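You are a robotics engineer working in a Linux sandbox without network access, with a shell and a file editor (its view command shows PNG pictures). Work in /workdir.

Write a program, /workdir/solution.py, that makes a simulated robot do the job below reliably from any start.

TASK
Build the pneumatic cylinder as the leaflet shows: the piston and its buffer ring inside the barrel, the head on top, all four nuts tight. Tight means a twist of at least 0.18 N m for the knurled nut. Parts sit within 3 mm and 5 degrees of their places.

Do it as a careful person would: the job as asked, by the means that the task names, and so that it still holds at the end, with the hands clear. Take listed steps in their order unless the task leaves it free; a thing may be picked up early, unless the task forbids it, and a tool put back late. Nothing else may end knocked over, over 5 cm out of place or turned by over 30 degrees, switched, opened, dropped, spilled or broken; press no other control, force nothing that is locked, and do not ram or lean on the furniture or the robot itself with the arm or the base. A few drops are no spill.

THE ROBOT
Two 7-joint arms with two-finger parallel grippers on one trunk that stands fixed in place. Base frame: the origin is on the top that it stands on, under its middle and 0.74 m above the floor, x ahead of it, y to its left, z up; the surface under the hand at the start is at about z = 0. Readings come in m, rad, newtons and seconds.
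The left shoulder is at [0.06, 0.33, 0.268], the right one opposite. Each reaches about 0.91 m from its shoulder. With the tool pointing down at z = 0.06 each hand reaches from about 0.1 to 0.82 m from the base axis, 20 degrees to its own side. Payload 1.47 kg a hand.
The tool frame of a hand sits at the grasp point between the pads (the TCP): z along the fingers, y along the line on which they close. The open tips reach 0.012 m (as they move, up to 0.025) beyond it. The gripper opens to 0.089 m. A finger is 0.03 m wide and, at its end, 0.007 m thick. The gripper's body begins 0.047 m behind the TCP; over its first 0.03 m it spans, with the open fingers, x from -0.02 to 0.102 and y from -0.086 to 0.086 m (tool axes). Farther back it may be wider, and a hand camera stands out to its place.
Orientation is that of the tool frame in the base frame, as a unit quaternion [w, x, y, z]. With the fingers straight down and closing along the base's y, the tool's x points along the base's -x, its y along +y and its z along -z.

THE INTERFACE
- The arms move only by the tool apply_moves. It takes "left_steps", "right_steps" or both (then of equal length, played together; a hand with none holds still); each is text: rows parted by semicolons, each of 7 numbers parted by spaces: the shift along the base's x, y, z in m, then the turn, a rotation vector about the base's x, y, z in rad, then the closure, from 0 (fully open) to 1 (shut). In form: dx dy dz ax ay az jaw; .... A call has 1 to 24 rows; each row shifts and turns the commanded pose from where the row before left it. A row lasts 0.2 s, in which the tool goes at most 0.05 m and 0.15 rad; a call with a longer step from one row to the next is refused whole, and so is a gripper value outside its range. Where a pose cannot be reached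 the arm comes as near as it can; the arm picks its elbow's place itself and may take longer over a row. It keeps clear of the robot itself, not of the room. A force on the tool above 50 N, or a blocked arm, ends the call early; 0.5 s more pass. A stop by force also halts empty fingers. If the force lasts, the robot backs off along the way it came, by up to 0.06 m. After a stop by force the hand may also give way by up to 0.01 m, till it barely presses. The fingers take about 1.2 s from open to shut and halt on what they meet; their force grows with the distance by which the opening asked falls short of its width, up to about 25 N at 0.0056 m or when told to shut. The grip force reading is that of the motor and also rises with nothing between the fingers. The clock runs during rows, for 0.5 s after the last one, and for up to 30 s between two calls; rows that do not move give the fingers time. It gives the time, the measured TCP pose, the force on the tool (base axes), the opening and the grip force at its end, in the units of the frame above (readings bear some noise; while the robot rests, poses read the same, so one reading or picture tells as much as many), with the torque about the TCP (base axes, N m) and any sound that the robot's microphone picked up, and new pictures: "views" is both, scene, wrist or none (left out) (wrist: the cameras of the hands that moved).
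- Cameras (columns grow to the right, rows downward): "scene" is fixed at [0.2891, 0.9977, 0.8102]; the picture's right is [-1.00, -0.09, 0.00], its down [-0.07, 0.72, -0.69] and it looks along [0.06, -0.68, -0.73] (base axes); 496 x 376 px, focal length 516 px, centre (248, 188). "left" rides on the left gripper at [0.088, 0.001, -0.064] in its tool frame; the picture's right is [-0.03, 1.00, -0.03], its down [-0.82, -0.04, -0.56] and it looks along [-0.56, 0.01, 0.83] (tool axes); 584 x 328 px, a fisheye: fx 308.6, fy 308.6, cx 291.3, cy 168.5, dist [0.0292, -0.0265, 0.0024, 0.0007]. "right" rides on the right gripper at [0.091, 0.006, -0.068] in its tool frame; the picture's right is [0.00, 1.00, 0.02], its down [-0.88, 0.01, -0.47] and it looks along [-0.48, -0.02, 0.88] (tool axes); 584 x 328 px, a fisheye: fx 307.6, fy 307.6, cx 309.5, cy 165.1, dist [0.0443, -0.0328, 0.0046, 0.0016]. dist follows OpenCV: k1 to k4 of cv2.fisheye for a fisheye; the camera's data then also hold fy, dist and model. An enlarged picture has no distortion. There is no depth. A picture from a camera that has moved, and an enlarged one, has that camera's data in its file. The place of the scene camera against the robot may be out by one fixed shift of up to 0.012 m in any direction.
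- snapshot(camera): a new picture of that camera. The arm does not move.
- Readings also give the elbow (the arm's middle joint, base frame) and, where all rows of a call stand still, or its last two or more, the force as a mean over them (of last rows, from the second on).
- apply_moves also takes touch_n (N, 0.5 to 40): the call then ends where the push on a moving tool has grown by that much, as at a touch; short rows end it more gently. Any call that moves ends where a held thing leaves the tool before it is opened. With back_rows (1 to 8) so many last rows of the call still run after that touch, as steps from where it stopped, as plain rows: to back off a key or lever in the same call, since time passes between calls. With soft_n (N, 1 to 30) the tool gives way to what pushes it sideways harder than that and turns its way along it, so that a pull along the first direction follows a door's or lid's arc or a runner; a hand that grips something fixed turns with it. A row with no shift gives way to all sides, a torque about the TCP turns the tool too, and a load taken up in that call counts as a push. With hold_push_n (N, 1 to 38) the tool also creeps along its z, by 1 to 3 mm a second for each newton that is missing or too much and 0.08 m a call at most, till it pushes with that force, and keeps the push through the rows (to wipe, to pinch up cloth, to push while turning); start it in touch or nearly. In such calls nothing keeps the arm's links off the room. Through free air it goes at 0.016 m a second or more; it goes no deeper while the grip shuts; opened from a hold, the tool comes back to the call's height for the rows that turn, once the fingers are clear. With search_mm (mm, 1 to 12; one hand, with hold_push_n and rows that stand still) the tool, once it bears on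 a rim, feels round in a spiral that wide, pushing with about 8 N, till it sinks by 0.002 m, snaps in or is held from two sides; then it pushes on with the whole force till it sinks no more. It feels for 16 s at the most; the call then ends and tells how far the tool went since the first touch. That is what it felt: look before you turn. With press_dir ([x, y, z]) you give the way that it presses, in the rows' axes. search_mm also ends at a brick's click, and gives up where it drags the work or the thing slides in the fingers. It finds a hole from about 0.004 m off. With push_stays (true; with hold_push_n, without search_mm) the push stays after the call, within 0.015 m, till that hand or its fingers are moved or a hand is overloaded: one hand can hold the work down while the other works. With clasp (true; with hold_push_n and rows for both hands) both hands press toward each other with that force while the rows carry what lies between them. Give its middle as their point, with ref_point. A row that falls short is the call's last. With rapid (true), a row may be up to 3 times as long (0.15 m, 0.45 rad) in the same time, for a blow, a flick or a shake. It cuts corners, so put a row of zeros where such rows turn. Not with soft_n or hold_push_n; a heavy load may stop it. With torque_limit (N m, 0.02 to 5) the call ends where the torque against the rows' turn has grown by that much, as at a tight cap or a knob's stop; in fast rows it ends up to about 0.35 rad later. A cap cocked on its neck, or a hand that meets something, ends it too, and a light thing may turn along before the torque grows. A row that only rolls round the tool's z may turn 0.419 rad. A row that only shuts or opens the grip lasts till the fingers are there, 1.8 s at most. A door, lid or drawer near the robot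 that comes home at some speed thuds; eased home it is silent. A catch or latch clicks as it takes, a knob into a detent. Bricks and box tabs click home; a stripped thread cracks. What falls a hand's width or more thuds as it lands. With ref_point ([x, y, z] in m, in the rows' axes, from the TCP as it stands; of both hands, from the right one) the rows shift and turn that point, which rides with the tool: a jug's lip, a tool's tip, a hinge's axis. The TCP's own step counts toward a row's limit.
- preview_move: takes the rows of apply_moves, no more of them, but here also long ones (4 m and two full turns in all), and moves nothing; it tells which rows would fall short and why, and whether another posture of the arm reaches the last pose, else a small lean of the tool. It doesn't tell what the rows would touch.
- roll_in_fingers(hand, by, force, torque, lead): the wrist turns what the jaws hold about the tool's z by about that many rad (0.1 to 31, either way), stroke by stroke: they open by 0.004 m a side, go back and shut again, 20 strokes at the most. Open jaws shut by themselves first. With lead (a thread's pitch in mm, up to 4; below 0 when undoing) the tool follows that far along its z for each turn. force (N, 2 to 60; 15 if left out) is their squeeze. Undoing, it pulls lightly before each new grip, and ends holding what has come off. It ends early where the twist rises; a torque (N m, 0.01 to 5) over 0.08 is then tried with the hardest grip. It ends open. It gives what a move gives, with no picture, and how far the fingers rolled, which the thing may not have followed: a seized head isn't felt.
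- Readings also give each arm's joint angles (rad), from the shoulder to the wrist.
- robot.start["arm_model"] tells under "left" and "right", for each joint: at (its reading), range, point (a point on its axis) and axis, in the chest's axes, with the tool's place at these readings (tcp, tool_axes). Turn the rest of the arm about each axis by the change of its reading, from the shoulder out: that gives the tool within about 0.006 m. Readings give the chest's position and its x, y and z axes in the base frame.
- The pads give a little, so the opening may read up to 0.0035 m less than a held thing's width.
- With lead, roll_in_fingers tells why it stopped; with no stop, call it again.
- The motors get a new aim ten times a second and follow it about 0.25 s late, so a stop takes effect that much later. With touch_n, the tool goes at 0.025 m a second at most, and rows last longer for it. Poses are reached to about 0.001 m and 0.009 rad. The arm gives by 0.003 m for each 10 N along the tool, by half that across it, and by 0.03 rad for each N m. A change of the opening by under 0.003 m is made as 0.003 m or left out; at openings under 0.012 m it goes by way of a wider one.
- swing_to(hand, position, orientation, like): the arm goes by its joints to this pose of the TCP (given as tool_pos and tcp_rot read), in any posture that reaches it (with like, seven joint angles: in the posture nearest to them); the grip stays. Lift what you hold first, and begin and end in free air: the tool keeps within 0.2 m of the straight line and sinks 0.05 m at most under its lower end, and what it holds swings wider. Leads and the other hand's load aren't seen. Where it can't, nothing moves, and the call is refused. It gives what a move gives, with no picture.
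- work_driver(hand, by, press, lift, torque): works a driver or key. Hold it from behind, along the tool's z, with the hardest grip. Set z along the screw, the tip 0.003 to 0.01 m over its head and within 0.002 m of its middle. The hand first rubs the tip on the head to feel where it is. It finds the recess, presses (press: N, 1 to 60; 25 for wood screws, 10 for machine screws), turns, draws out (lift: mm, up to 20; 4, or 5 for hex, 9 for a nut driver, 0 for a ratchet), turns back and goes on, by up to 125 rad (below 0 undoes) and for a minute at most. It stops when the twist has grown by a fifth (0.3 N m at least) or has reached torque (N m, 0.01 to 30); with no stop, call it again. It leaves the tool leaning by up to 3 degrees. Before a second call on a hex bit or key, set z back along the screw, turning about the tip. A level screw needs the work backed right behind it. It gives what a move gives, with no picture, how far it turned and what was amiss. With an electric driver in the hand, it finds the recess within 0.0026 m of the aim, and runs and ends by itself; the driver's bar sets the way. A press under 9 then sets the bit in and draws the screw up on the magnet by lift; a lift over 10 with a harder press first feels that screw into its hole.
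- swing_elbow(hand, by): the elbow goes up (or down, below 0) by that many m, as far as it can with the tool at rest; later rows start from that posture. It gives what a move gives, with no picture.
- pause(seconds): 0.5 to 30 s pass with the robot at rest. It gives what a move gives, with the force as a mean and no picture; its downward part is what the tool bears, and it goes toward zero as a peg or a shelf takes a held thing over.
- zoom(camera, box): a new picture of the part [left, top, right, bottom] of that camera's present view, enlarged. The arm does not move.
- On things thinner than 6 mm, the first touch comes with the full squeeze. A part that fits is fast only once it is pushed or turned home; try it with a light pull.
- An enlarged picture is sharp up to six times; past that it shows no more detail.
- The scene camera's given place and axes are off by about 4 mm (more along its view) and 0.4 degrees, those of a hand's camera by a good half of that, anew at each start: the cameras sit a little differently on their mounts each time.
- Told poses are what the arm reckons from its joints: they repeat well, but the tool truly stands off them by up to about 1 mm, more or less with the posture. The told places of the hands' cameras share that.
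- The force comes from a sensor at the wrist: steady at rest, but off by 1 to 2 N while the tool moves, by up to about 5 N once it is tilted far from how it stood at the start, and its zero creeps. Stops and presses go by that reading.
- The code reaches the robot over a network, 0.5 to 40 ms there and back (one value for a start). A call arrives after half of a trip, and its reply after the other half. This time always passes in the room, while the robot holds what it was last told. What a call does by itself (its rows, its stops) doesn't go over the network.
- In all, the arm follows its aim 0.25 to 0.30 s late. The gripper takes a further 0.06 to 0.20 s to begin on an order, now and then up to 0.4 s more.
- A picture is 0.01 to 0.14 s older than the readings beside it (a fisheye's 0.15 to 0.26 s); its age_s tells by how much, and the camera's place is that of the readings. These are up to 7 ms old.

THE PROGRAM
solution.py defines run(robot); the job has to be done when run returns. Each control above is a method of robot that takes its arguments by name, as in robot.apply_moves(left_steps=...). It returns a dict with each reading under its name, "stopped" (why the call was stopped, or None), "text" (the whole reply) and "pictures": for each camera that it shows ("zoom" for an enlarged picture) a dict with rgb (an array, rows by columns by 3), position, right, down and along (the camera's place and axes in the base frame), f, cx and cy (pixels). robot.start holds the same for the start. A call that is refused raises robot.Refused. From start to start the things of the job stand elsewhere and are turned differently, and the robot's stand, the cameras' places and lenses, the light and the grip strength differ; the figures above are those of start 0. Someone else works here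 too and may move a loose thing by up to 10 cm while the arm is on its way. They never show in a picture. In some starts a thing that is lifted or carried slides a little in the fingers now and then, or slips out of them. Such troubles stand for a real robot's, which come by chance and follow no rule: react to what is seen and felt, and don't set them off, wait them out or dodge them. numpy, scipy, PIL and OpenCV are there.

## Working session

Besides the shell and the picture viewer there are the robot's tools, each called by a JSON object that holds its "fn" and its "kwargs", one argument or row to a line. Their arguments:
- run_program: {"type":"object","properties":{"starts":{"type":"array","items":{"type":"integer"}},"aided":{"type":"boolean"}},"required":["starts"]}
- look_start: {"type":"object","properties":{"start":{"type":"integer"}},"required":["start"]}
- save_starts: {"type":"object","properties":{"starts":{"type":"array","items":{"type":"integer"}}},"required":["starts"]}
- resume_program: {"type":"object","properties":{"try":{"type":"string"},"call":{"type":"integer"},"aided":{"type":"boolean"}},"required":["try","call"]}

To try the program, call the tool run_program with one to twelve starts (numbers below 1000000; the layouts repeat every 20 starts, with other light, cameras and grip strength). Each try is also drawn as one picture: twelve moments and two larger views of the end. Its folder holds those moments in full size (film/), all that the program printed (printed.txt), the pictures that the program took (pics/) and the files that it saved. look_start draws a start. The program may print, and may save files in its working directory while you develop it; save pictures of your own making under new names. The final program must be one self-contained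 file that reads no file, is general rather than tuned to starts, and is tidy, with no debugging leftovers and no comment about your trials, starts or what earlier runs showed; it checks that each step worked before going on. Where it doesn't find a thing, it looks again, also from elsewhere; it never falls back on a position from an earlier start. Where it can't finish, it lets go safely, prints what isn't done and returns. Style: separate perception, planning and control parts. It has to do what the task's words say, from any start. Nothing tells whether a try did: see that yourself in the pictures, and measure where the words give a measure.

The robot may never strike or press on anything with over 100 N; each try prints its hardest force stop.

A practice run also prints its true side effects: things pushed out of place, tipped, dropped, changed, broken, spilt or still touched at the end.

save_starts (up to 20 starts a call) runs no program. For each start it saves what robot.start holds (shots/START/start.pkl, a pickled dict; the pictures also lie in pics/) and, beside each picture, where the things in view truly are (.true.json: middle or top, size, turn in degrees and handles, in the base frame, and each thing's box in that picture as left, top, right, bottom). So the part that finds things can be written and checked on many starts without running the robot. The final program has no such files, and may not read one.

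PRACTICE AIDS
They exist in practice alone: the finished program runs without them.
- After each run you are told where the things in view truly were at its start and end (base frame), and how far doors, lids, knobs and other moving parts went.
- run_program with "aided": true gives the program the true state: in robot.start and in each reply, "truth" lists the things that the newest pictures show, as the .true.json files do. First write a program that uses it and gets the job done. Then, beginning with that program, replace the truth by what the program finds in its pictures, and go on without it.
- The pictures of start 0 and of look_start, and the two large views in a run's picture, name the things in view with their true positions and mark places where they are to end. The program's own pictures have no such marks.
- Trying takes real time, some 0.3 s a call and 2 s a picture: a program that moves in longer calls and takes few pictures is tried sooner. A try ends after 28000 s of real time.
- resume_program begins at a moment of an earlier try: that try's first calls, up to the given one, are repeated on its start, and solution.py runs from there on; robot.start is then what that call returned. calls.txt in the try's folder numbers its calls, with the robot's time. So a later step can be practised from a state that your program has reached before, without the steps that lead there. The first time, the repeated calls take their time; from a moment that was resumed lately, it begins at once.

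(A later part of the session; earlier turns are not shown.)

View /tmp/m.png

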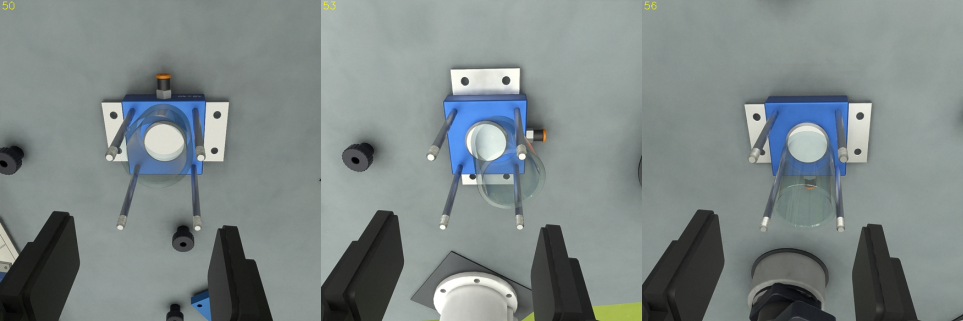

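```bash
cd /workdir/dev; wc -l src/*.py; cat src/a_geometry.py src/b_models.py
```

```text
  212 src/a_geometry.py
  182 src/b_models.py
  239 src/c_vision.py
  375 src/d_search.py
  311 src/e_planning.py
  272 src/f_control.py
  503 src/g_job.py
 2094 total
"""Builds the pneumatic cylinder: barrel, piston, buffer ring, head and four tight nuts.

The file has five parts: geometry and models, perception, planning, control, and the job.
Lengths are in metres and angles in radians, except in the part drawings (millimetres).
"""
import itertools
from collections import namedtuple
from contextlib import suppress
from functools import cached_property, lru_cache

import cv2
import numpy as np
from scipy.ndimage import maximum_filter1d
from scipy.spatial.transform import Rotation

# ======================================================================================
# Geometry
# ======================================================================================

MM = 1e-3
X, Y, Z = np.eye(3)


def rotation(vector):
    return cv2.Rodrigues(np.asarray(vector, float))[0]


def rotation_vector(matrix):
    return Rotation.from_matrix(matrix).as_rotvec()


def norm(vectors):
    return np.sqrt(np.square(vectors).sum(-1))


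def unit(vectors):
    return vectors / np.maximum(norm(vectors), 1e-12)[..., None]


def wrap(angle, period=2 * np.pi):
    return (angle + period / 2) % period - period / 2


def bearing(vector):
    return np.arctan2(vector[..., 1], vector[..., 0])


def level(angle):
    """The horizontal unit vector with this bearing."""
    return np.stack([np.cos(angle), np.sin(angle), 0 * angle], -1)


def swing(source, target):
    """The shortest rotation that takes one unit vector to another."""
    axis = np.cross(source, target)
    return rotation(unit(axis) * np.arctan2(norm(axis), source @ target))


class Pose:
    """A rigid placement; calling it maps points from its frame to the parent frame."""

    def __init__(self, p=(0, 0, 0), R=None):
        self.p = np.asarray(p, float)
        self.R = np.eye(3) if R is None else R

    def __call__(self, points):
        return np.asarray(points) @ self.R.T + self.p

    def __matmul__(self, other):
        return Pose(self(other.p), self.R @ other.R)

    def local(self, points):
        return (points - self.p) @ self.R

    def inverse(self):
        return Pose(-self.p @ self.R, self.R.T)

    def shifted(self, offset):
        return Pose(self.p + offset, self.R)

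    def turned(self, matrix, pivot):
        return Pose(pivot + matrix @ (self.p - pivot), matrix @ self.R)

    @property
    def axis(self):
        return self.R[:, 2]


def slab_span(origin, rays, half):
    """Where rays enter and leave the space between two parallel planes."""
    inverse = 1 / np.where(abs(rays) < 1e-9, 1e-9, rays)
    return -origin * inverse - half * abs(inverse), -origin * inverse + half * abs(inverse)


def tube_span(origin, rays, radius):
    """Where rays enter and leave an endless cylinder round the z axis."""
    square = np.maximum(rays[:, 0] ** 2 + rays[:, 1] ** 2, 1e-12)
    middle = -(rays[:, :2] @ origin[:2]) / square
    spread = middle ** 2 - (origin[:2] @ origin[:2] - radius ** 2) / square
    half = np.sign(spread) * np.sqrt(abs(spread))
    return middle - half, middle + half


class Solid:
    """A box, or a cylinder along its own z that may have a bore."""

    def __init__(self, pose, half, paint=None, is_round=False, bore=0.0):
        self.pose, self.half = pose, np.asarray(half, float)
        self.paint, self.is_round, self.bore = paint, is_round, bore

    def placed(self, pose, scale=1.0):
        return Solid(pose @ Pose(self.pose.p * scale, self.pose.R), self.half * scale,
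                     self.paint, self.is_round, self.bore * scale)

    def padded(self):
        """The solid a little larger and with no known paint, to mask it out of pictures."""
        return Solid(self.pose, self.half + 0.004)

    def distance(self, points):
        """Signed distance of points from the surface, with the bore filled in."""
        local = self.pose.local(points)
        if self.is_round:
            excess = np.stack([np.hypot(local[..., 0], local[..., 1]), abs(local[..., 2])], -1)
            excess = excess - self.half[1:]
        else:
            excess = abs(local) - self.half
        return norm(np.maximum(excess, 0)) + np.minimum(excess.max(-1), 0)

    def hit(self, eye, rays):
        """The rays that meet the solid, how far they go, and how much the surface faces up.

        The wall of the bore is given as facing down, since little light gets there.
        """
        origin, rays = self.pose.local(eye), rays @ self.pose.R
        spans = [slab_span(origin[2], rays[:, 2], self.half[2])]
        if self.is_round:
            spans.append(tube_span(origin, rays, self.half[0]))
        else:
            spans += [slab_span(origin[k], rays[:, k], self.half[k]) for k in (1, 0)]
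        entries, exits = np.array(spans).transpose(1, 0, 2)
        near, far = entries.max(0), exits.min(0)
        index = np.flatnonzero((near < far) & (near > 0))
        near, far, rays, face = near[index], far[index], rays[index], entries[:, index].argmax(0)
        up = self.pose.R[2]
        facing = -np.sign(rays[np.arange(len(index)), 2 - face]) * up[2 - face]
        if self.is_round:
            radial = (origin[:2] + near[:, None] * rays[:, :2]) / self.half[0]
            facing = np.where(face == 0, facing, radial @ up[:2])
        if self.bore:
            opens, closes = tube_span(origin, rays, self.bore)
            within = (opens < near) & (near < closes)
            near, facing = np.where(within, closes, near), np.where(within, -1.0, facing)
        solid = near < far
        return index[solid], near[solid], facing[solid]

    def outline(self, eye, spacing):
        """Points along the edges and the contour as seen from the eye, with their tangents."""
        curves, lines = [], []
        if self.is_round:
            for radius, end in itertools.product(filter(None, (self.half[0], self.bore)), (-1, 1)):
                count = int(np.clip(2 * np.pi * radius / spacing, 12, 80))
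                angles = np.arange(count) * 2 * np.pi / count
                curves.append((radius * level(angles) + end * self.half[2] * Z,
                               level(angles + np.pi / 2)))
            origin = self.pose.local(eye)
            if norm(origin[:2]) > self.half[0]:
                graze = np.arccos(self.half[0] / norm(origin[:2]))
                lines = [(self.half[0] * level(bearing(origin) + side * graze), 2)
                         for side in (-1, 1)]
        else:
            lines = [(np.insert(signs, k, 0) * self.half, k)
                     for k in range(3) for signs in itertools.product((-1, 1), repeat=2)]
        for middle, k in lines:
            count = int(min(2 * self.half[k] / spacing + 0.5, 40))
            along = np.tile(np.eye(3)[k], (count, 1))
            steps = (2 * np.arange(count) + 1 - count) / max(count, 1) * self.half[k]
            curves.append((middle + along * steps[:, None], along))
        points, tangents = (np.concatenate(column) for column in zip(*curves))
        return self.pose(points), tangents @ self.pose.R.T

    def surface(self, spacing):
        """Points spread over the outer surface."""
        axes = [np.linspace(-1, 1, int(np.ceil(2 * half / spacing)) + 1) for half in self.half]
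        if self.is_round:
            axes[:2] = [np.linspace(-1, 1, max(len(axes[0]), 4) | 1)] * 2
        grid = np.stack(np.meshgrid(*axes), -1).reshape(-1, 3)
        grid = grid[abs(grid).max(1) == 1]
        if self.is_round:
            grid[:, :2] = unit(grid[:, :2]) * abs(grid[:, :2]).max(1, keepdims=True)
        return self.pose(grid * self.half)


def box(xs, ys, zs, paint=None):
    """A box between the given bounds, in millimetres."""
    low, high = np.sort([xs, ys, zs]).T * MM
    return Solid(Pose((low + high) / 2), (high - low) / 2, paint)


def disc(radius, zs, paint=None, bore=0.0, at=(0, 0)):
    """An upright cylinder between two heights, in millimetres."""
    return Solid(Pose(np.array([*at, np.mean(zs)]) * MM),
                 np.array([radius, radius, np.ptp(zs) / 2]) * MM, paint, True, bore * MM)


def strut(start, end, radius, paint=None):
    """A cylinder between two points, in metres."""
    start, end = np.asarray(start, float), np.asarray(end, float)
    axis = unit(end - start) * (1 if end[2] >= start[2] else -1)
    return Solid(Pose((start + end) / 2, swing(Z, axis)), (radius, radius, norm(end - start) / 2),
                 paint, True)


# ======================================================================================
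# Models of the parts, the bench and the robot
# ======================================================================================

# A paint is a colour facing up and a colour facing sideways, as multiples of the bench's RGB.
BLUE = np.array([[0.50, 0.92, 1.35], [0.32, 0.52, 0.78]])
BRASS = np.array([[1.70, 1.38, 0.60], [0.95, 0.70, 0.32]])
RED = np.array([[1.30, 0.45, 0.40], [0.95, 0.30, 0.25]])
BLACK = np.array([[0.40, 0.40, 0.40], [0.28, 0.28, 0.28]])
METAL = np.array([[1.60, 1.52, 1.45], [0.85, 0.85, 0.85]])
BEVEL = np.array([[0.95, 0.92, 0.88], [0.85, 0.85, 0.85]])
STEEL = BEVEL[[1, 1]]
PAPER = np.array([[1.25, 1.15, 1.08], [1.20, 1.10, 1.03]])
GLASS = np.array([[0.70, 0.88, 0.84], [0.40, 0.58, 0.53]])
GLASS_COVER = 0.4

CORNERS = np.array([(1, 1), (-1, 1), (-1, -1), (1, -1)])
ROD_PLACES = 27.0 * CORNERS
ROD_TOP = 111.3

# The parts at nominal size, each upright with its foot at the origin.
SHAPES = {
    "base": [box((-36, 36), (-36, 36), (0, 22), BLUE),
             box((-58, 58), (-29.7, 29.7), (0, 5), METAL),
             box((-8, 8), (-55, 55), (3, 19)),
             disc(19.6, (22, 26), BEVEL), disc(17.6, (26, 28), METAL),
             *[disc(3.5, (5, 5.02), BLACK, at=place) for place in CORNERS * (48, 18)],
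             *[disc(3, (22, ROD_TOP - 1), BEVEL, at=place) for place in ROD_PLACES],
             *[disc(2, (ROD_TOP - 1, ROD_TOP), METAL, at=place) for place in ROD_PLACES]],
    "barrel": [disc(24, (0, 70), GLASS, bore=20.5)],
    "piston": [disc(19.6, (0, 5), BRASS), disc(19.6, (5, 11), BLACK),
               disc(19.6, (11, 14.8), BRASS[[1, 1]]), disc(18.3, (14.8, 16), BRASS),
               disc(6, (16, 102), STEEL), disc(4, (102, 104), METAL)],
    "ring": [disc(15, (0.6, 13.4), RED, bore=6.6)],
    "head": [disc(19.6, (0, 5)), box((-36, 36), (-36, 36), (5, 17), BLUE),
             *[disc(3.7, (17, 17.02), BLACK * 0.6, at=place) for place in ROD_PLACES],
             disc(14, (17, 30), np.array([BEVEL[0], BLUE[0] * 0.85]), bore=6.5),
             disc(13, (30, 31), METAL, bore=6.8)],
    "nut": [disc(8, (0, 14), BLACK, bore=3.4), disc(12.8, (14, 24.6), BLACK, bore=3.6)],
    "leaflet": [box((-210, 210), (0, 192), (0, 5), PAPER),
                box((-210, 210), (0, 3), (0, 299), PAPER).placed(
                    Pose(6 * MM * Z, rotation(-np.pi / 6 * X))),
                *[box((x - 3, x + 3), (150, 192), (0, 220)) for x in (-147, 147)]],
}
# Where the parts sit in the base's frame, in the leaflet's order.
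SEATS = (("barrel", (0, 0, 22)), ("piston", (0, 0, 28)), ("ring", (0, 0, 44)), ("head", (0, 0, 87)),
         *(("nut", (x, y, 104)) for x, y in ROD_PLACES))
NUT_SEATS = SEATS[4:]
# Parts that take a firm push, and how far above their seats they are guided.
GUIDED = {"piston": 0.060, "head": 0.013}
# Heights on the assembly at which a part comes to rest if it falls beside its seat.
PERCHES = {"barrel": 27, "piston": 92, "ring": 92, "head": ROD_TOP - 5, "nut": 104}
# The bench's back rail, in the frame of the leaflet, which stands roughly parallel to it.
RAIL = [box((-900, 900), (0, 500), (0, 105)).placed(Pose(0.21 * Y, rotation(skew * Z)))
        for skew in (-0.14, 0.14)]
# The stand between the arms, and the arms' columns, in the base frame.
TRUNK = [disc(52, (0, 55)), box((-95, 75), (-32, 32), (55, 110)),
         strut((0, 0, 0.1), (-0.2, 0, 0.7), 0.028),
         *[solid for y in (330, -330) for solid in (
             disc(64, (0, 15), at=(60, y)), disc(52, (15, 190), at=(60, y)),
             box((-20, 140), (y - 72, y + 72), (-9, 1)))]]
SIDES = {"left": 1, "right": -1}
OTHER = {"left": "right", "right": "left"}
SHOULDERS = {hand: np.array([0.06, 0.33 * side, 0.268]) for hand, side in SIDES.items()}
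UPPER_ARM, FOREARM, HAND_LENGTH, WRIST_OFFSET = 0.2977, 0.351, 0.247, 0.076
FULL_GAP = 0.089


@lru_cache(None)
def drawing(kind, fitted):
    """The solids of a shape with the parts that are fitted to it, and points on their surface."""
    solids = SHAPES[kind] + [solid.placed(Pose(np.array(place) * MM))
                             for part, place in fitted for solid in SHAPES[part]]
    return solids, np.concatenate([solid.surface(0.014) for solid in solids])


class Thing:
    """One of the SHAPES at a pose and a scale; the base also lists its filled SEATS."""

    def __init__(self, kind, pose, scale, fitted=()):
        self.kind, self.pose, self.scale, self.fitted = kind, pose, scale, fitted
        self.shape, hull = drawing(kind, fitted)
        self.points = pose(hull * scale)
        self.centre = pose((hull.min(0) + hull.max(0)) / 2 * scale)
        self.radius = norm(self.points - self.centre).max()
        self.tilt = np.arccos(np.clip(pose.axis[2], -1, 1))

    def at(self, pose, scale=None):
        return Thing(self.kind, pose, scale or self.scale, self.fitted)

    def filled(self, seats):
        return Thing(self.kind, self.pose, self.scale, tuple(seats))

    def shifted(self, offset):
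        return self.at(self.pose.shifted(offset))

    def resting_on(self, height):
        return self.shifted((height - self.points[:, 2].min()) * Z)

    def point(self, x=0.0, y=0.0, z=0.0):
        """A point of the drawing, in the frame that the thing stands in."""
        return self.pose(np.array([x, y, z]) * MM * self.scale)

    def seated(self, seat):
        """The part of a seat, as it sits on this base."""
        return Thing(seat[0], Pose(self.point(*seat[1]), self.pose.R), self.scale)

    @cached_property
    def solids(self):
        return [solid.placed(self.pose, self.scale) for solid in self.shape]


def slack_of(kind):
    """How far above its seat a part may be once it is put on; a nut has yet to be screwed down."""
    return 0.0095 if kind == "nut" else 0.0028


def solids_of(things):
    return [solid for thing in things for solid in thing.solids]


def fingertip(gap):
    """How far the tips reach beyond the TCP; the fingers swing on parallel links."""
    return np.sqrt(0.055 ** 2 - (0.0355 - (FULL_GAP - gap) / 2) ** 2) - 0.030


def finger_solids(gap):
    """Boxes round both fingers and their links, in the tool frame."""
    tip, inner = fingertip(gap) / MM, gap / 2 / MM
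    return [box((-half, half), (side * (inner + near), side * min(inner + far, 87)),
                (tip - top, tip - foot))
            for side in (1, -1) for half, near, far, top, foot in (
                (13.5, 0, 7, 3, 0), (16.5, 0, 7, 42, 3), (9.5, 7, 12.5, 42, 4),
                (14, 1, 20, 56, 35), (13, 10, 32, 65, 44 + 0.16 * inner),
                (8, 20, 50, 95, 52 + 0.4 * inner))]


def hand_solids(gap):
    """The whole gripper with its camera and the last link of the arm, in the tool frame."""
    return finger_solids(gap) + [
        box((-25, 34), (-52, 52), (-80, -46)), box((-38, 41), (-52, 52), (-175, -80)),
        box((-57, -38), (-25, 25), (-118, -78)), disc(40, (-275, -175)),
        box((78, 114), (-20, 20), (-100, -61)), strut((0.04, 0, -0.12), (0.085, 0, -0.088), 0.008)]


def pad_solids(gap):
    """The exact outline of the fingers' ends, with their rounded corners, in the tool frame."""
    tip, inner, paint = fingertip(gap) / MM, gap / 2 / MM, BLACK[[1, 1]]
    solids = []
    for side in (1, -1):
        for half, near, far, end, corner in ((14.9, 0.3, 2.6, tip - 1.15, 3.7),
                                             (16.4, 2.6, 6.9, tip + 0.8, 6.15)):
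            ys = side * (inner + near), side * (inner + far)
            solids += [box((-half, half), ys, (tip - 36, end - corner), paint),
                       box((corner - half, half - corner), ys, (tip - 36, end), paint)]
            solids += [strut(*[np.array([x, y, end - corner]) * MM for y in ys], corner * MM, paint)
                       for x in (corner - half, half - corner)]
        solids += [box((-half, half), (side * (inner + near), side * (inner + 14)), (tip - 60, end))
                   for half, near, end in ((18, -1, tip - 28), (10, 7, tip))]
    return solids


def arm_joints(hand, places, axes):
    """Roughly where the elbow and the wrist are, for tool places and tool axes."""
    shoulder = SHOULDERS[hand]
    flange = places - HAND_LENGTH * axes
    outward = level(bearing(flange - shoulder))
    wrist = flange - WRIST_OFFSET * unit(outward - (outward * axes).sum(-1, keepdims=True) * axes)
    span = np.clip(norm(wrist - shoulder), 0.06, UPPER_ARM + FOREARM - MM)[..., None]
    line = unit(wrist - shoulder)
    along = (span ** 2 + UPPER_ARM ** 2 - FOREARM ** 2) / (2 * span)
    above = unit(np.cross(line, np.cross(Z, outward)))
    return shoulder + along * line + np.sqrt(UPPER_ARM ** 2 - along ** 2) * above, wrist


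def link_solids(hand, pose):
    elbow, wrist = arm_joints(hand, pose.p, pose.axis)
    chain = [SHOULDERS[hand] - 0.1 * Z, SHOULDERS[hand], elbow, wrist, pose(-HAND_LENGTH * Z)]
    return [strut(start - 0.04 * unit(end - start), end + 0.04 * unit(end - start), radius)
            for start, end, radius in zip(chain, chain[1:], (0.085, 0.075, 0.07, 0.05))]
```

```bash
cd /workdir/dev; cat src/c_vision.py
```

```text
# ======================================================================================
# Perception
# ======================================================================================

# Brightness and two colour differences; colour counts for more, as shading doesn't change it.
FEATURES = np.array([[1 / 3, 1 / 3, 1 / 3], [1.2, 0, -1.2], [-0.75, 1.5, -0.75]], np.float32)
TINTS = ("blue", "red", "brass", "dark", "bright", "glass")


def ramp(values, zero, one):
    return np.clip((values - zero) / (one - zero), 0, 1)


def chroma(colour):
    """Logarithms of red over green and of blue over green."""
    red, green, blue = np.moveaxis(np.log(colour + 0.05), -1, 0)
    return red - green, blue - green


def tints(colour):
    """How well colours, relative to the bench's, fit each of the TINTS."""
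    red, blue = chroma(colour)
    light = colour.mean(-1)
    grey = ramp(np.hypot(red, blue), 0.35, 0.2)
    return np.stack([
        ramp(blue - red, 0.25, 0.55),
        ramp(red + 0.5 * np.minimum(blue, 0), 0.3, 0.55),
        ramp(-blue, 0.17, 0.35) * ramp(red, 0.0, 0.06) * ramp(red, 0.7, 0.5),
        ramp(light, 0.7, 0.5) * grey,
        ramp(light, 1.1, 1.4) * grey * 0.7,
        ramp(-red, 0.015, 0.05) * ramp(-red, 0.25, 0.15) * ramp(abs(blue + 0.02), 0.1, 0.05)
        * ramp(light, 0.45, 0.6)], -1).astype(np.float32)


def render(eye, rays, solids):
    """Depth and expected colour along rays; the colour is NaN where the paint isn't known."""
    depth, colour = np.full(len(rays), np.inf), np.ones((len(rays), 3))
    for solid in sorted(solids, key=lambda solid: solid.paint is GLASS):
        offset = solid.pose.p - eye
        clear = offset @ offset - solid.half @ solid.half
        aimed = np.flatnonzero(rays @ offset > (np.sqrt(clear) if clear > 0 else -np.inf))
        if not len(aimed):
            continue
        index, reach, facing = solid.hit(eye, rays[aimed])
        front = reach < depth[aimed[index]]
        index, reach, facing = aimed[index[front]], reach[front], facing[front, None]
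        shade = np.nan
        if solid.paint is not None:
            lit, dim = solid.paint
            shade = dim + np.where(facing > 0, lit - dim, -0.5 * dim) * facing ** 2
        if solid.paint is GLASS:
            colour[index] += GLASS_COVER * (np.maximum(shade, dim) - colour[index])
        else:
            depth[index], colour[index] = reach, shade
    return depth, colour


def sample(image, pixels):
    """Interpolated values of an image at a 2D array of pixel positions; zero outside."""
    values = cv2.remap(image, (pixels - 0.5).astype(np.float32), None, cv2.INTER_LINEAR)
    return values.reshape(pixels.shape[:2] + image.shape[2:])


class Camera:
    """A pinhole or fisheye camera whose pose has the axes right, down and along."""

    def __init__(self, data, pose):
        self.pose, self.focal = pose, data["f"]
        self.middle = np.array([data["cx"], data["cy"]])
        self.size = np.array(data["rgb"].shape[1::-1])
        self.distortion = data.get("dist")

    def bend(self, angle):
        if self.distortion is None:
            return np.tan(np.minimum(angle, 1.5))
        return angle * np.polyval([*self.distortion[::-1], 1], np.minimum(angle, 1.5) ** 2)

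    def project(self, points):
        local = self.pose.local(points)
        angle = np.arctan2(norm(local[..., :2]), local[..., 2])
        return self.middle + self.focal * unit(local[..., :2]) * self.bend(angle)[..., None]

    def rays(self, pixels):
        offset = (pixels - self.middle) / self.focal
        table = np.linspace(0, 1.4, 300)
        angle = np.interp(norm(offset), self.bend(table), table)[..., None]
        return np.concatenate([unit(offset) * np.sin(angle), np.cos(angle)], -1) @ self.pose.R.T

    def frames(self, points, border=3):
        pixels = self.project(points)
        return ((pixels > border) & (pixels < self.size - border)).all(-1)


def told_pose(data):
    left, _, right = np.linalg.svd(np.stack([data["right"], data["down"], data["along"]], 1))
    return Pose(data["position"], left @ right)


class Picture(Camera):
    """A picture, with the solids of the robot that may stand in its way."""

    def __init__(self, data, pose, robot_solids):
        super().__init__(data, pose)
        self.rgb, self.robot_solids = data["rgb"], robot_solids
        self.blurred = {}

    def open_share(self, solids, stride=4):
        """An image that is 1 where none of the solids, nor the robot, is in view, else 0."""
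        columns, rows = self.size // stride
        pixels = (np.stack(np.meshgrid(np.arange(columns), np.arange(rows)), -1) + 0.5) * stride
        depth, _ = render(self.pose.p, self.rays(pixels).reshape(-1, 3), solids + self.robot_solids)
        free = cv2.erode(np.isinf(depth).reshape(rows, columns).astype(np.float32), None)
        return cv2.resize(free, tuple(map(int, self.size)))

    @cached_property
    def colour(self):
        """The picture divided by the colour of the bench, which is its commonest grey."""
        rgb = cv2.GaussianBlur(self.rgb.astype(np.float32), (0, 0), 0.8)
        logs = np.log(rgb[::5, ::5][self.open_share([], 8)[::5, ::5] > 0.5] + 1)
        greys = logs[(np.ptp(logs, axis=1) < 0.42) & (logs.mean(1) > 4.0)]
        if len(greys) < 50:
            return rgb / 130
        spread = np.column_stack([greys.mean(1) / 0.25, np.diff(greys, axis=1) / 0.03])
        trials = spread[::len(spread) // 50]
        near = norm(spread - trials[:, None]) < 1
        coolness = 0.03 * trials[:, 1:].sum(1)
        return rgb / np.exp(greys[near[np.argmax(near.sum(1) * np.exp(10 * coolness))]].mean(0))

    @cached_property
    def tints(self):
        return tints(cv2.GaussianBlur(self.colour, (0, 0), 0.8))

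    @cached_property
    def bare(self):
        """Where the picture shows the bench itself."""
        return ramp(np.hypot(*chroma(self.colour)), 0.08, 0.04) * ramp(self.colour.mean(-1), 0.4, 0.55)

    def features(self, blur):
        if blur not in self.blurred:
            image = self.colour @ FEATURES.T
            self.blurred[blur] = cv2.GaussianBlur(image, (0, 0), blur) if blur else image
        return self.blurred[blur]


class EdgeMatch:
    """The visible edges of some solids, each matched to the nearest fitting step in a picture."""

    def __init__(self, picture, solids, others, reach):
        eye = picture.pose.p
        extent = max(norm(solid.half) for solid in solids)
        outlines = [solid.outline(eye, extent / 18) for solid in solids if solid.paint is not None]
        points, tangents = (np.concatenate(column) for column in zip(*outlines))
        across = unit(np.cross(points - eye, tangents)) * 0.15 * MM
        depth, colour = render(eye, unit(np.concatenate([points + across, points - across]) - eye),
                               solids + others + picture.robot_solids)
        steps = np.subtract(*np.split(colour, 2)) @ FEATURES.T
        keep = ((np.maximum(*np.split(depth, 2)) > norm(points - eye) - MM)
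                & (norm(np.nan_to_num(steps)) > 0.08) & picture.frames(points))
        self.eye, self.points = eye, points[keep]
        self.pixel = norm(solids[0].pose.p - eye) / picture.focal
        self.worth = np.minimum(norm(steps[keep]) / 0.4, 1)
        self.normals, self.strength = np.zeros((0, 3)), np.zeros(0)
        if keep.any():
            pixels, self.strength = self.search(picture, tangents[keep], across[keep], steps[keep],
                                                max(reach / self.pixel, 2.5))
            self.normals = unit(np.cross(picture.rays(pixels), tangents[keep]))

    def search(self, picture, tangents, across, steps, reach):
        pixels = picture.project(self.points)
        along = unit(picture.project(self.points + 0.1 * MM * tangents) - pixels)
        normal = along[:, ::-1] * (1, -1)
        normal *= np.sign(((picture.project(self.points + across) - pixels) * normal).sum(1))[:, None]
        pitch = max(reach / 10, 0.5)
        half = int(reach / pitch) + 1
        offsets = np.arange(-half - 3, half + 4) * pitch
        line = pixels[:, None] + normal[:, None] * offsets[:, None]
        image = picture.features(int(pitch))
        profile = sum(sample(image, line + along[:, None] * k * (pitch + 1)) for k in (-1, 0, 1)) / 3
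        profile = (profile * (steps / np.square(steps).sum(1)[:, None])[:, None]).sum(2)
        rise = (profile[:, 6:] + profile[:, 5:-1] - profile[:, 1:-5] - profile[:, :-6]) / 2
        before, here, after, offsets = rise[:, :-2], rise[:, 1:-1], rise[:, 2:], offsets[4:-4]
        strength = ramp(here, 0.08, 0.4) * ramp(here, 5, 3) * (here >= before) * (here > after)
        best = np.arange(len(pixels)), np.argmax(
            strength * np.sqrt(np.clip(here, 0, 1)) * np.exp(-0.5 * (offsets / reach) ** 2), 1)
        shift = (after - before)[best] / np.maximum(2 * (2 * here - before - after)[best], 1e-6)
        found = offsets[best[1]] + pitch * np.clip(shift, -0.5, 0.5)
        return pixels + normal * found[:, None], strength[best]

    @property
    def misses(self):
        return ((self.points - self.eye) * self.normals).sum(1)

    @property
    def support(self):
        return self.worth @ (self.strength * ramp(abs(self.misses) / (0.3 * MM + self.pixel), 1.6, 0.8))


def freedom(shift, turn=(0, 0, 0), grow=0.0, axes=None):
    """The expected size of a fit's shifts and turns along the axes, and of its growth."""
    matrix = np.diag([*shift, *turn, grow])
    if axes is not None:
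        matrix[:3], matrix[3:6] = axes @ matrix[:3], axes @ matrix[3:6]
    return matrix


def align(shape, pose, scale, pivot, pictures, others, play, reaches):
    """Fits a shape to the edges in the pictures.

    Gives its pose, its scale and the share of its edges that the pictures bear out.
    """
    total = np.zeros(7)
    for reach in reaches:
        solids = [solid.placed(pose, scale) for solid in shape]
        matches = [EdgeMatch(picture, solids, others, reach) for picture in pictures]
        points, normals, misses, weights, noise = (np.concatenate(column) for column in zip(*[
            (match.points, match.normals, match.misses, match.strength * match.worth,
             np.full(len(match.points), max(reach / 5, 0.4 * match.pixel))) for match in matches]))
        slopes = np.column_stack([normals, np.cross(points - pivot, normals),
                                  ((points - pose.p) * normals).sum(1)]) @ play
        change = np.zeros(7)
        for _ in range(6):
            trust = 0.3 * weights / (noise ** 2 + (misses + slopes @ change) ** 2)
            change = -np.linalg.solve(slopes.T * trust @ slopes + np.eye(7),
                                      slopes.T @ (trust * misses) + total)
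        total, move = total + change, play @ change
        pose = pose.turned(rotation(move[3:6]), pivot).shifted(move[:3])
        scale, pivot = scale * (1 + move[6]), pivot + move[:3]
    worth = sum(match.worth.sum() for match in matches)
    return pose, scale, sum(match.support for match in matches) / (worth + 5)


def refine(thing, pictures, others, play, reach=0.004, pivot=None):
    """The thing fitted to the pictures from a close guess, and how good the fit is."""
    pose, scale, quality = align(thing.shape, thing.pose, thing.scale,
                                 thing.centre if pivot is None else pivot, pictures, others, play,
                                 [*np.geomspace(reach, 0.8 * MM, 4), 0.8 * MM])
    return thing.at(pose, scale), quality
```

```bash
cd /workdir/dev; cat src/d_search.py
```

```text
def mounting(told, pictures, gap):
    """The camera's true pose on the hand, from pictures of the fingers, and how good it is."""
    pose, _, quality = align(pad_solids(gap), Pose(), 1.0, told.p, pictures, [],
                             freedom((2 * MM,) * 3, (0.003,) * 3),
                             np.array([8, 6, 4, 2, 1, 0.6, 0.6]) * MM)
    return pose.inverse() @ told, quality


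def plane_grid(xs, ys, cell):
    x, y = np.meshgrid(np.arange(*xs, cell), np.arange(*ys, cell), indexing="ij")
    return np.stack([x, y, 0 * x], -1)


def find_leaflet(pictures, bench):
    """The standing leaflet: the pose at which its board covers paper, not bench, in all views."""
    cell = 0.008
    grid = plane_grid((-0.2, 1.2), (-0.9, 0.9), cell)
    board = SHAPES["leaflet"][1]
    rungs = board.pose(np.linspace(-0.95, 0.8, 6)[:, None] * board.half[2] * Z)
    layers = np.zeros((len(rungs), *grid.shape[:2]), np.float32)
    for picture in pictures:
        red, blue = chroma(picture.colour)
        plain = ramp(np.hypot(red, blue), 0.35, 0.25) * ramp(picture.colour.mean(-1), 0.4, 0.6)
        paper = plain * (2 * ramp(red - blue, 0.03, 0.09) - 1) - ramp(-blue, 0.4, 0.6)
        paper = cv2.GaussianBlur(paper * picture.open_share([]), (0, 0), 2)
        layers += [sample(paper, picture.project(grid + (bench + z) * Z)) for z in rungs[:, 2]]
    probes = [(k, x, rung[1], weight) for k, rung in enumerate(rungs) for x, weight
              in [(-0.225, -2), (0.225, -2), *((x, 1) for x in np.linspace(-0.2, 0.2, 7))]]
    probes += [(0, x, y, weight) for x in np.linspace(-0.2, 0.2, 7)
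               for y, weight in ((-0.015, -2), (0.08, 1), (0.16, 1))]
    margin = 40
    rows, columns = np.array(grid.shape[:2]) - 2 * margin

    def fit(scale):
        best = -np.inf, None
        for yaw in np.radians(np.arange(-180, 1, 3)):
            turn, score = rotation(yaw * Z), 0
            for k, x, y, weight in probes:
                i, j = margin + np.round(turn[:2, :2] @ (x * scale, y) / cell).astype(int)
                score = score + weight * layers[k, i:i + rows, j:j + columns]
            if score.max() > best[0]:
                i, j = np.unravel_index(score.argmax(), score.shape)
                best = score.max(), Pose(grid[i + margin, j + margin] + bench * Z, turn)
        leaflet = Thing("leaflet", best[1], scale)
        for reach in (0.02, 0.01):
            leaflet, quality = refine(leaflet, pictures, [],
                                      freedom((0.01, 0.01, 0.005), (0, 0, 0.05), 0.04), reach)
        return leaflet, quality

    return best_fit(map(fit, np.linspace(0.91, 1.09, 5)))


# For each part: its tint, the height and radius of a patch of that tint (mm), and the
# tilts at which it can rest, with the turn after which it then looks the same (degrees).
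LOOKS = {
    "base": ("blue", 18, 42, [(0, 360)]),
    "head": ("blue", 15, 42, [(0, 90), (180, 90), (90, 360), (147.5, 360)]),
    "piston": ("brass", 15, 18, [(0, 0), (99, 360)]),
    "ring": ("red", 11, 15, [(0, 0), (90, 180)]),
    "nut": ("dark", 17, 13, [(0, 0), (180, 0), (90, 360), (70.5, 360)]),
    "barrel": ("glass", 32, 26, [(0, 0), (90, 180)]),
}
COUNTS = {kind: 4 if kind == "nut" else 1 for kind in LOOKS}
PLAUSIBLE, CERTAIN = 0.5, 0.78


def marker_height(part):
    """The height of the part's patch of tint; on a closed cylinder that is the head."""
    return 100 if SEATS[3] in part.fitted else LOOKS[part.kind][1]


def spots(part, pictures, masks, grid):
    """Places on the grid where a patch of the part's tint stands out from the bench, best first."""
    tint, _, radius, _ = LOOKS[part.kind]
    grid = grid + marker_height(part) * MM * Z
    seen, tinted, bare = sum(
        np.array([sample(mask * layer, picture.project(grid))
                  for layer in (1, picture.tints[..., TINTS.index(tint)], picture.bare)])
        for picture, mask in zip(pictures, masks))
    radius = radius * MM * part.scale / (grid[1, 0, 0] - grid[0, 0, 0])
    span = np.arange(-int(2.8 * radius), int(2.8 * radius) + 1)
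    distance = np.hypot(*np.meshgrid(span, span)) / radius

    def share(layer, near, far):
        zone = ((distance >= near) & (distance < far)).astype(np.float32)
        return cv2.filter2D(layer, -1, zone) / (cv2.filter2D(seen, -1, zone) + zone.sum() / 4)

    response = share(tinted, 0, 1) - 0.7 * share(tinted, 1.35, 1.8)
    response *= ramp(share(bare, 1.5, 2.8), 0.15, 0.4)
    peaks = (response > 0.12) & (response == cv2.dilate(response, (distance < 1.2).astype(np.uint8)))
    return grid[peaks][np.argsort(-response[peaks])]


class Patch:
    """The tints that a picture shows round a point, on a small grid of rays, to try poses on."""

    def __init__(self, picture, centre, radius, reach, others, cells=20):
        self.eye, self.cell = picture.pose.p, radius / cells
        self.slack = int(np.ceil(reach / self.cell))
        self.axes = (swing(picture.pose.axis, unit(centre - self.eye)) @ picture.pose.R)[:, :2].T
        span = np.arange(-cells - self.slack, cells + self.slack + 1) * self.cell
        points = centre + np.stack(np.meshgrid(span, span), -1) @ self.axes
        depth, colour = render(self.eye, unit(points - self.eye).reshape(-1, 3),
                               others + picture.robot_solids)
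        self.inner = (slice(self.slack, self.slack + 2 * cells + 1),) * 2
        self.rays = unit(points[self.inner] - self.eye)
        self.seen = sample(picture.tints, picture.project(points))
        unknown = np.isnan(colour[:, 0]) | (depth < norm(centre - self.eye))
        self.open = (picture.frames(points) & ~unknown.reshape(points.shape[:2])).astype(np.float32)
        self.backed = np.isfinite(depth).reshape(points.shape[:2])[self.inner]
        self.behind = tints(np.nan_to_num(colour, nan=1.0)).reshape(self.seen.shape)
        self.baseline = self.open * (self.behind * (2 * self.seen - self.behind)).sum(-1)
        self.seen *= self.open[..., None]

    def expected(self, thing):
        _, colour = render(self.eye, self.rays.reshape(-1, 3), thing.solids)
        colour = np.nan_to_num(colour, nan=1.0).reshape(self.rays.shape)
        return tints(colour), (colour != 1).any(-1).astype(np.float32)

    def best_shift(self, thing):
        """How much of the patch the thing explains at best, and its shift across the view."""
        expected, cover = self.expected(thing)
        pairs = [(self.open, -np.square(expected).sum(-1)), (self.baseline, -cover)]
        pairs += [(self.seen[..., k], 2 * expected[..., k])
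                  for k in range(len(TINTS)) if expected[..., k].any()]
        gain = sum(cv2.matchTemplate(image, template, cv2.TM_CCORR) for image, template in pairs)
        _, best, _, place = cv2.minMaxLoc(gain)
        return best, (np.array(place) - self.slack) * self.cell @ self.axes

    def overlap(self, thing):
        """Areas of the thing's tint: seen where expected, either of the two, in view, in all."""
        expected, cover = self.expected(thing)
        k = TINTS.index(LOOKS[thing.kind][0])
        visible = expected[..., k] * self.open[self.inner]
        rim = cv2.dilate(cover, None, iterations=4) * (self.behind[self.inner][..., k] < 0.3)
        seen = self.seen[self.inner][..., k] * np.maximum(cover, rim)
        if TINTS[k] == "glass":  # Its tint shows against the bench alone.
            seen = np.where(self.backed, 0.6 * visible, seen)
        return np.sum([np.minimum(seen, visible), np.maximum(seen, visible), visible,
                       expected[..., k]], (1, 2)) + 1e-6


def tint_match(thing, pictures, others):
    """How well the thing's tint is where it should be, and how many views' worth can be seen."""
    shared, either, visible, whole = sum(
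        Patch(picture, thing.centre, 1.2 * thing.radius, 0, others).overlap(thing)
        for picture in pictures)
    return shared / (either + 0.03 * whole), visible / whole * len(pictures)


def evidence(thing, edge_quality, pictures, others):
    """How well edges and tints together bear a thing out."""
    return np.sqrt(edge_quality * tint_match(thing, pictures, others)[0])


def best_fit(fits):
    return max(fits, key=lambda fit: fit[1])


def confirm(thing, pictures, others, reach=0.004, grow=0.0):
    """A resting thing fitted from a close guess, and the evidence for it."""
    rock = 0.02 if thing.tilt > 0.1 else 0
    play = freedom((0.005, 0.005, 0.4 * MM + 0.1 * grow), (rock, rock, 0.15), grow)
    thing, quality = refine(thing, pictures, others, play, reach)
    return thing, evidence(thing, quality, pictures, others)


def recognise(part, spot, pictures, others, bench, grow=0.0):
    """The resting pose of a part near a spot that fits the pictures best, and how well."""
    best = part, 0.0
    for tilt, period in LOOKS[part.kind][3]:
        guesses = []
        for yaw in np.radians(np.arange(0, period or 1, 10 if part.radius > 0.03 else 20)):
            guess = part.at(Pose(R=rotation(yaw * Z) @ rotation(np.radians(tilt) * Y)))
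            guesses.append(guess.shifted(spot - guess.point(z=marker_height(part))).resting_on(bench))
        centre = np.mean([guess.centre for guess in guesses], 0)
        radius = part.radius + norm(guesses[0].centre - centre)
        patch = Patch(pictures[0], centre, radius, 0.008 + part.radius / 4, others,
                      int(np.clip(radius / (2.5 * MM), 14, 32)))
        (_, shift), guess = max(((patch.best_shift(guess), guess) for guess in guesses),
                                key=lambda entry: entry[0][0])
        ray = centre + shift - patch.eye
        thing, score = confirm(guess.shifted(shift - ray * shift[2] / ray[2]), pictures, others,
                               0.003 + part.radius / 20, grow)
        if score > best[1] + (0.04 if tilt and best[0].tilt < 0.1 else 0):
            best = thing, score
        if best[1] > CERTAIN:
            break
    return best


def clear_views(place, pictures, masks):
    """The few pictures that show a place best."""
    ring = place + 0.025 * level(np.arange(8) * np.pi / 4)
    merits = [sample(mask, picture.project(ring[None])).mean() ** 2 / norm(place - picture.pose.p)
              for picture, mask in zip(pictures, masks)]
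    return [pictures[k] for k in np.argsort(merits)[::-1][:3] if merits[k] >= 0.4 * max(merits)]


def locate_held(thing, tool, grip_point, picture, others):
    """A held thing as it is now; it is taken to have slid or swung only if that fits clearly better."""
    fits = [refine(thing, [picture], others, freedom((0.4 * MM,) * 3, (0.004,) * 3), MM, grip_point)]
    if fits[0][1] < 0.72:
        play = freedom((0.004, 0.4 * MM, 0.004), (0.004, 0.12, 0.08), axes=tool.R)
        patch = Patch(picture, thing.centre, 1.3 * thing.radius, 0.014, others, 28)
        guesses = [thing, thing.shifted(-0.004 * Z)]
        for angle in np.radians([0, -10, 10, -22, 22]):
            guess = thing.at(thing.pose.turned(rotation(angle * tool.R[:, 1]), grip_point))
            shift = patch.best_shift(guess)[1]
            guesses.append(guess.shifted(shift - (shift @ tool.R[:, 1]) * tool.R[:, 1]))
        fits += [refine(guess, [picture], others, play, 0.003, grip_point) for guess in guesses]
        if best_fit(fits)[1] < 0.6:
            slides = [tool.R @ (x, 0, z) * MM for x in range(-15, 16, 5) for z in range(-5, 21, 5)]
            fits += [refine(thing.shifted(slide), [picture], others, play, 0.003, grip_point)
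                     for slide in slides]
    return max(fits, key=lambda fit: fit[1] + 0.1 * (fit is fits[0]))


def seat_gap(base, seat, pictures, others):
    """How far above its seat a part is seen; infinite if it is not seen upright there."""
    part = base.seated(seat)
    others = others + base.filled(other for other in base.fitted if other != seat).solids
    play = freedom((0.5 * MM, 0.5 * MM, 0.004), (0.03, 0.03, 0.01))
    seen, quality = best_fit(refine(part.shifted(rise * Z), pictures, others, play, 0.003)
                             for rise in (0, 0.005))
    if seen.tilt > 0.06 or evidence(seen, quality, pictures, others) < 0.42:
        return np.inf
    return seen.centre[2] - part.centre[2]


def find_perched(base, seat, pictures, others):
    """A part that is stuck above its seat or lies on the assembly, and the evidence for it."""
    part, perch = base.seated(seat), PERCHES[seat[0]]
    places = base.point(z=perch + marker_height(part)) + 0.022 * level(np.arange(6) * np.pi / 3)
    guesses = [recognise(part, place, pictures, others, base.point(z=perch)[2])[0] for place in places]
    guesses += [part.shifted(rise * Z) for rise in np.arange(0.005, GUIDED.get(part.kind, 0.01), 0.005)]
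    play = freedom((0.002,) * 3, (0.05,) * 3)
    fits = [refine(guess, pictures, others, play) for guess in guesses]
    return best_fit((thing, evidence(thing, quality, pictures, others)) for thing, quality in fits)


class Scene:
    """What is known of the bench: its height, the leaflet, and the parts that are not in a hand."""

    def __init__(self):
        self.bench, self.scale, self.sized = 0.0, 1.0, False
        self.leaflet = None
        self.things = []
        self.fitted = ()
        self.in_hand = None
        self.disproved, self.doubtful = [], []

    @property
    def furniture(self):
        if not self.leaflet:
            return []
        solids = self.leaflet.solids + [solid.placed(self.leaflet.pose) for solid in RAIL]
        return [solid.padded() for solid in solids]

    @property
    def base(self):
        return next(iter(self.of_kind("base")), None)

    def of_kind(self, kind):
        return [thing for thing in self.things if thing.kind == kind]

    def missing(self, kind):
        elsewhere = [part for part, _ in self.fitted] + [self.in_hand]
        return COUNTS[kind] - len(self.of_kind(kind)) - elsewhere.count(kind)

    @property
    def incomplete(self):
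        return any(map(self.missing, COUNTS))

    def surroundings(self, thing=None):
        return self.furniture + solids_of(other for other in self.things if other is not thing)

    def replace(self, old, new):
        self.things = [thing for thing in self.things if thing is not old] + ([new] if new else [])
        return new

    def set_fitted(self, count):
        self.fitted = SEATS[:count]
        self.replace(self.base, self.base.filled(self.fitted))

    def is_guided(self, part):
        """Whether a part is so far into its place that it only has to be pushed home."""
        if part.kind not in GUIDED:
            return False
        offset = part.pose.p - self.base.point(*dict(SEATS)[part.kind])
        return norm(offset[:2]) < 0.003 and 0 < offset[2] < GUIDED[part.kind] * self.scale

    def gap(self, seat, pictures):
        return seat_gap(self.base, seat, pictures, self.surroundings(self.base))

    def sits(self, seat, pictures):
        return self.gap(seat, pictures) < slack_of(seat[0])

    def measure(self, thing, pictures, in_front=()):
        """A known thing as close pictures show it, or None if it is not there."""
        guess = thing.resting_on(self.bench) if thing.kind == "base" else thing
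        seen, score = confirm(guess, pictures, self.surroundings(thing) + list(in_front), 0.007)
        if score < PLAUSIBLE:
            self.disproved.append(thing)
        return self.replace(thing, seen if score >= PLAUSIBLE else None)

    def review(self, pictures):
        """Checks that the last part still sits, and looks on the base for a missing next one."""
        if self.fitted and not self.sits(self.fitted[-1], pictures):
            self.set_fitted(len(self.fitted) - 1)
        for seat in SEATS[len(self.fitted):][:1]:
            if self.missing(seat[0]) and seat[0] != "nut" and self.sits(seat, pictures):
                self.set_fitted(len(self.fitted) + 1)
            elif self.missing(seat[0]):
                thing, score = find_perched(self.base, seat, pictures, self.surroundings())
                if score > PLAUSIBLE + 0.1:
                    self.things.append(thing)

    def gauge(self, pictures, reach):
        """Takes the bench's height and the kit's size from several views of the base."""
        base, quality = refine(self.base, pictures, self.surroundings(self.base),
                               freedom((0.005,) * 3, (0, 0, 0.05), 0.03), reach)
        if quality > PLAUSIBLE:
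            self.replace(self.base, base)
            self.bench, self.scale, self.sized = base.pose.p[2], base.scale, True
            self.things = [thing.at(thing.pose, self.scale).resting_on(self.bench)
                           for thing in self.things]
        return quality > PLAUSIBLE

    def update(self, pictures, keep=None):
        """Checks the known things that the pictures show, and looks for those that are missing."""
        masks = [picture.open_share(self.furniture) for picture in pictures]
        for thing in [thing for thing in self.things if thing is not keep]:
            self.replace(thing, self.recheck(thing, clear_views(thing.centre, pictures, masks)))
        self.doubtful = []
        for kind in COUNTS:
            if self.missing(kind):
                self.search(kind, pictures, masks)
            if self.base and not self.sized:
                self.gauge(pictures, 0.005)

    def recheck(self, thing, views):
        others, distance = self.surroundings(thing), norm(thing.centre - views[0].pose.p)
        match, visible = tint_match(thing, views, others)
        if visible < 0.7 or distance > 0.6:
            return thing
        if match < 0.12:
            return None
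        seen, score = confirm(thing, views, others)
        if score > PLAUSIBLE + 0.1:
            return seen if distance < 0.35 else thing
        found, better = recognise(thing, thing.point(z=marker_height(thing)), views, others, self.bench)
        return found if better > max(score + 0.1, PLAUSIBLE) else thing

    def search(self, kind, pictures, masks):
        """Adds the missing things of a kind that are clearly seen, and notes the doubtful ones."""
        part = Thing(kind, Pose(), self.scale, self.fitted if kind == "base" else ())
        grid = plane_grid((-0.12, 0.85), (-0.85, 0.85), 0.004) + self.bench * Z
        known = [thing for thing in self.things if LOOKS[thing.kind][0] == LOOKS[kind][0]]
        places = [spot for spot in spots(part, pictures, masks, grid)
                  if all(norm((spot - thing.centre)[:2]) > 0.02 for thing in known)]
        finds = []
        for spot in places[:self.missing(kind) + 3]:
            thing, score = recognise(part, spot, clear_views(spot, pictures, masks),
                                     self.surroundings(), self.bench, 0.0 if self.sized else 0.05)
            errors = sum(old.kind == kind and norm(old.centre - thing.centre) < 0.025
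                         for old in self.disproved)
            finds.append((thing, score - 0.1 * (thing.tilt > 0.1) - 0.06 * min(errors, 2)))
        for thing, score in sorted(finds, key=lambda entry: -entry[1]):
            overlaps = any(solid.distance(thing.points).min() < -0.005
                           for solid in solids_of(self.things))
            if self.missing(kind) and not overlaps and score > 0.15:
                (self.things if score > PLAUSIBLE else self.doubtful).append(thing)
```

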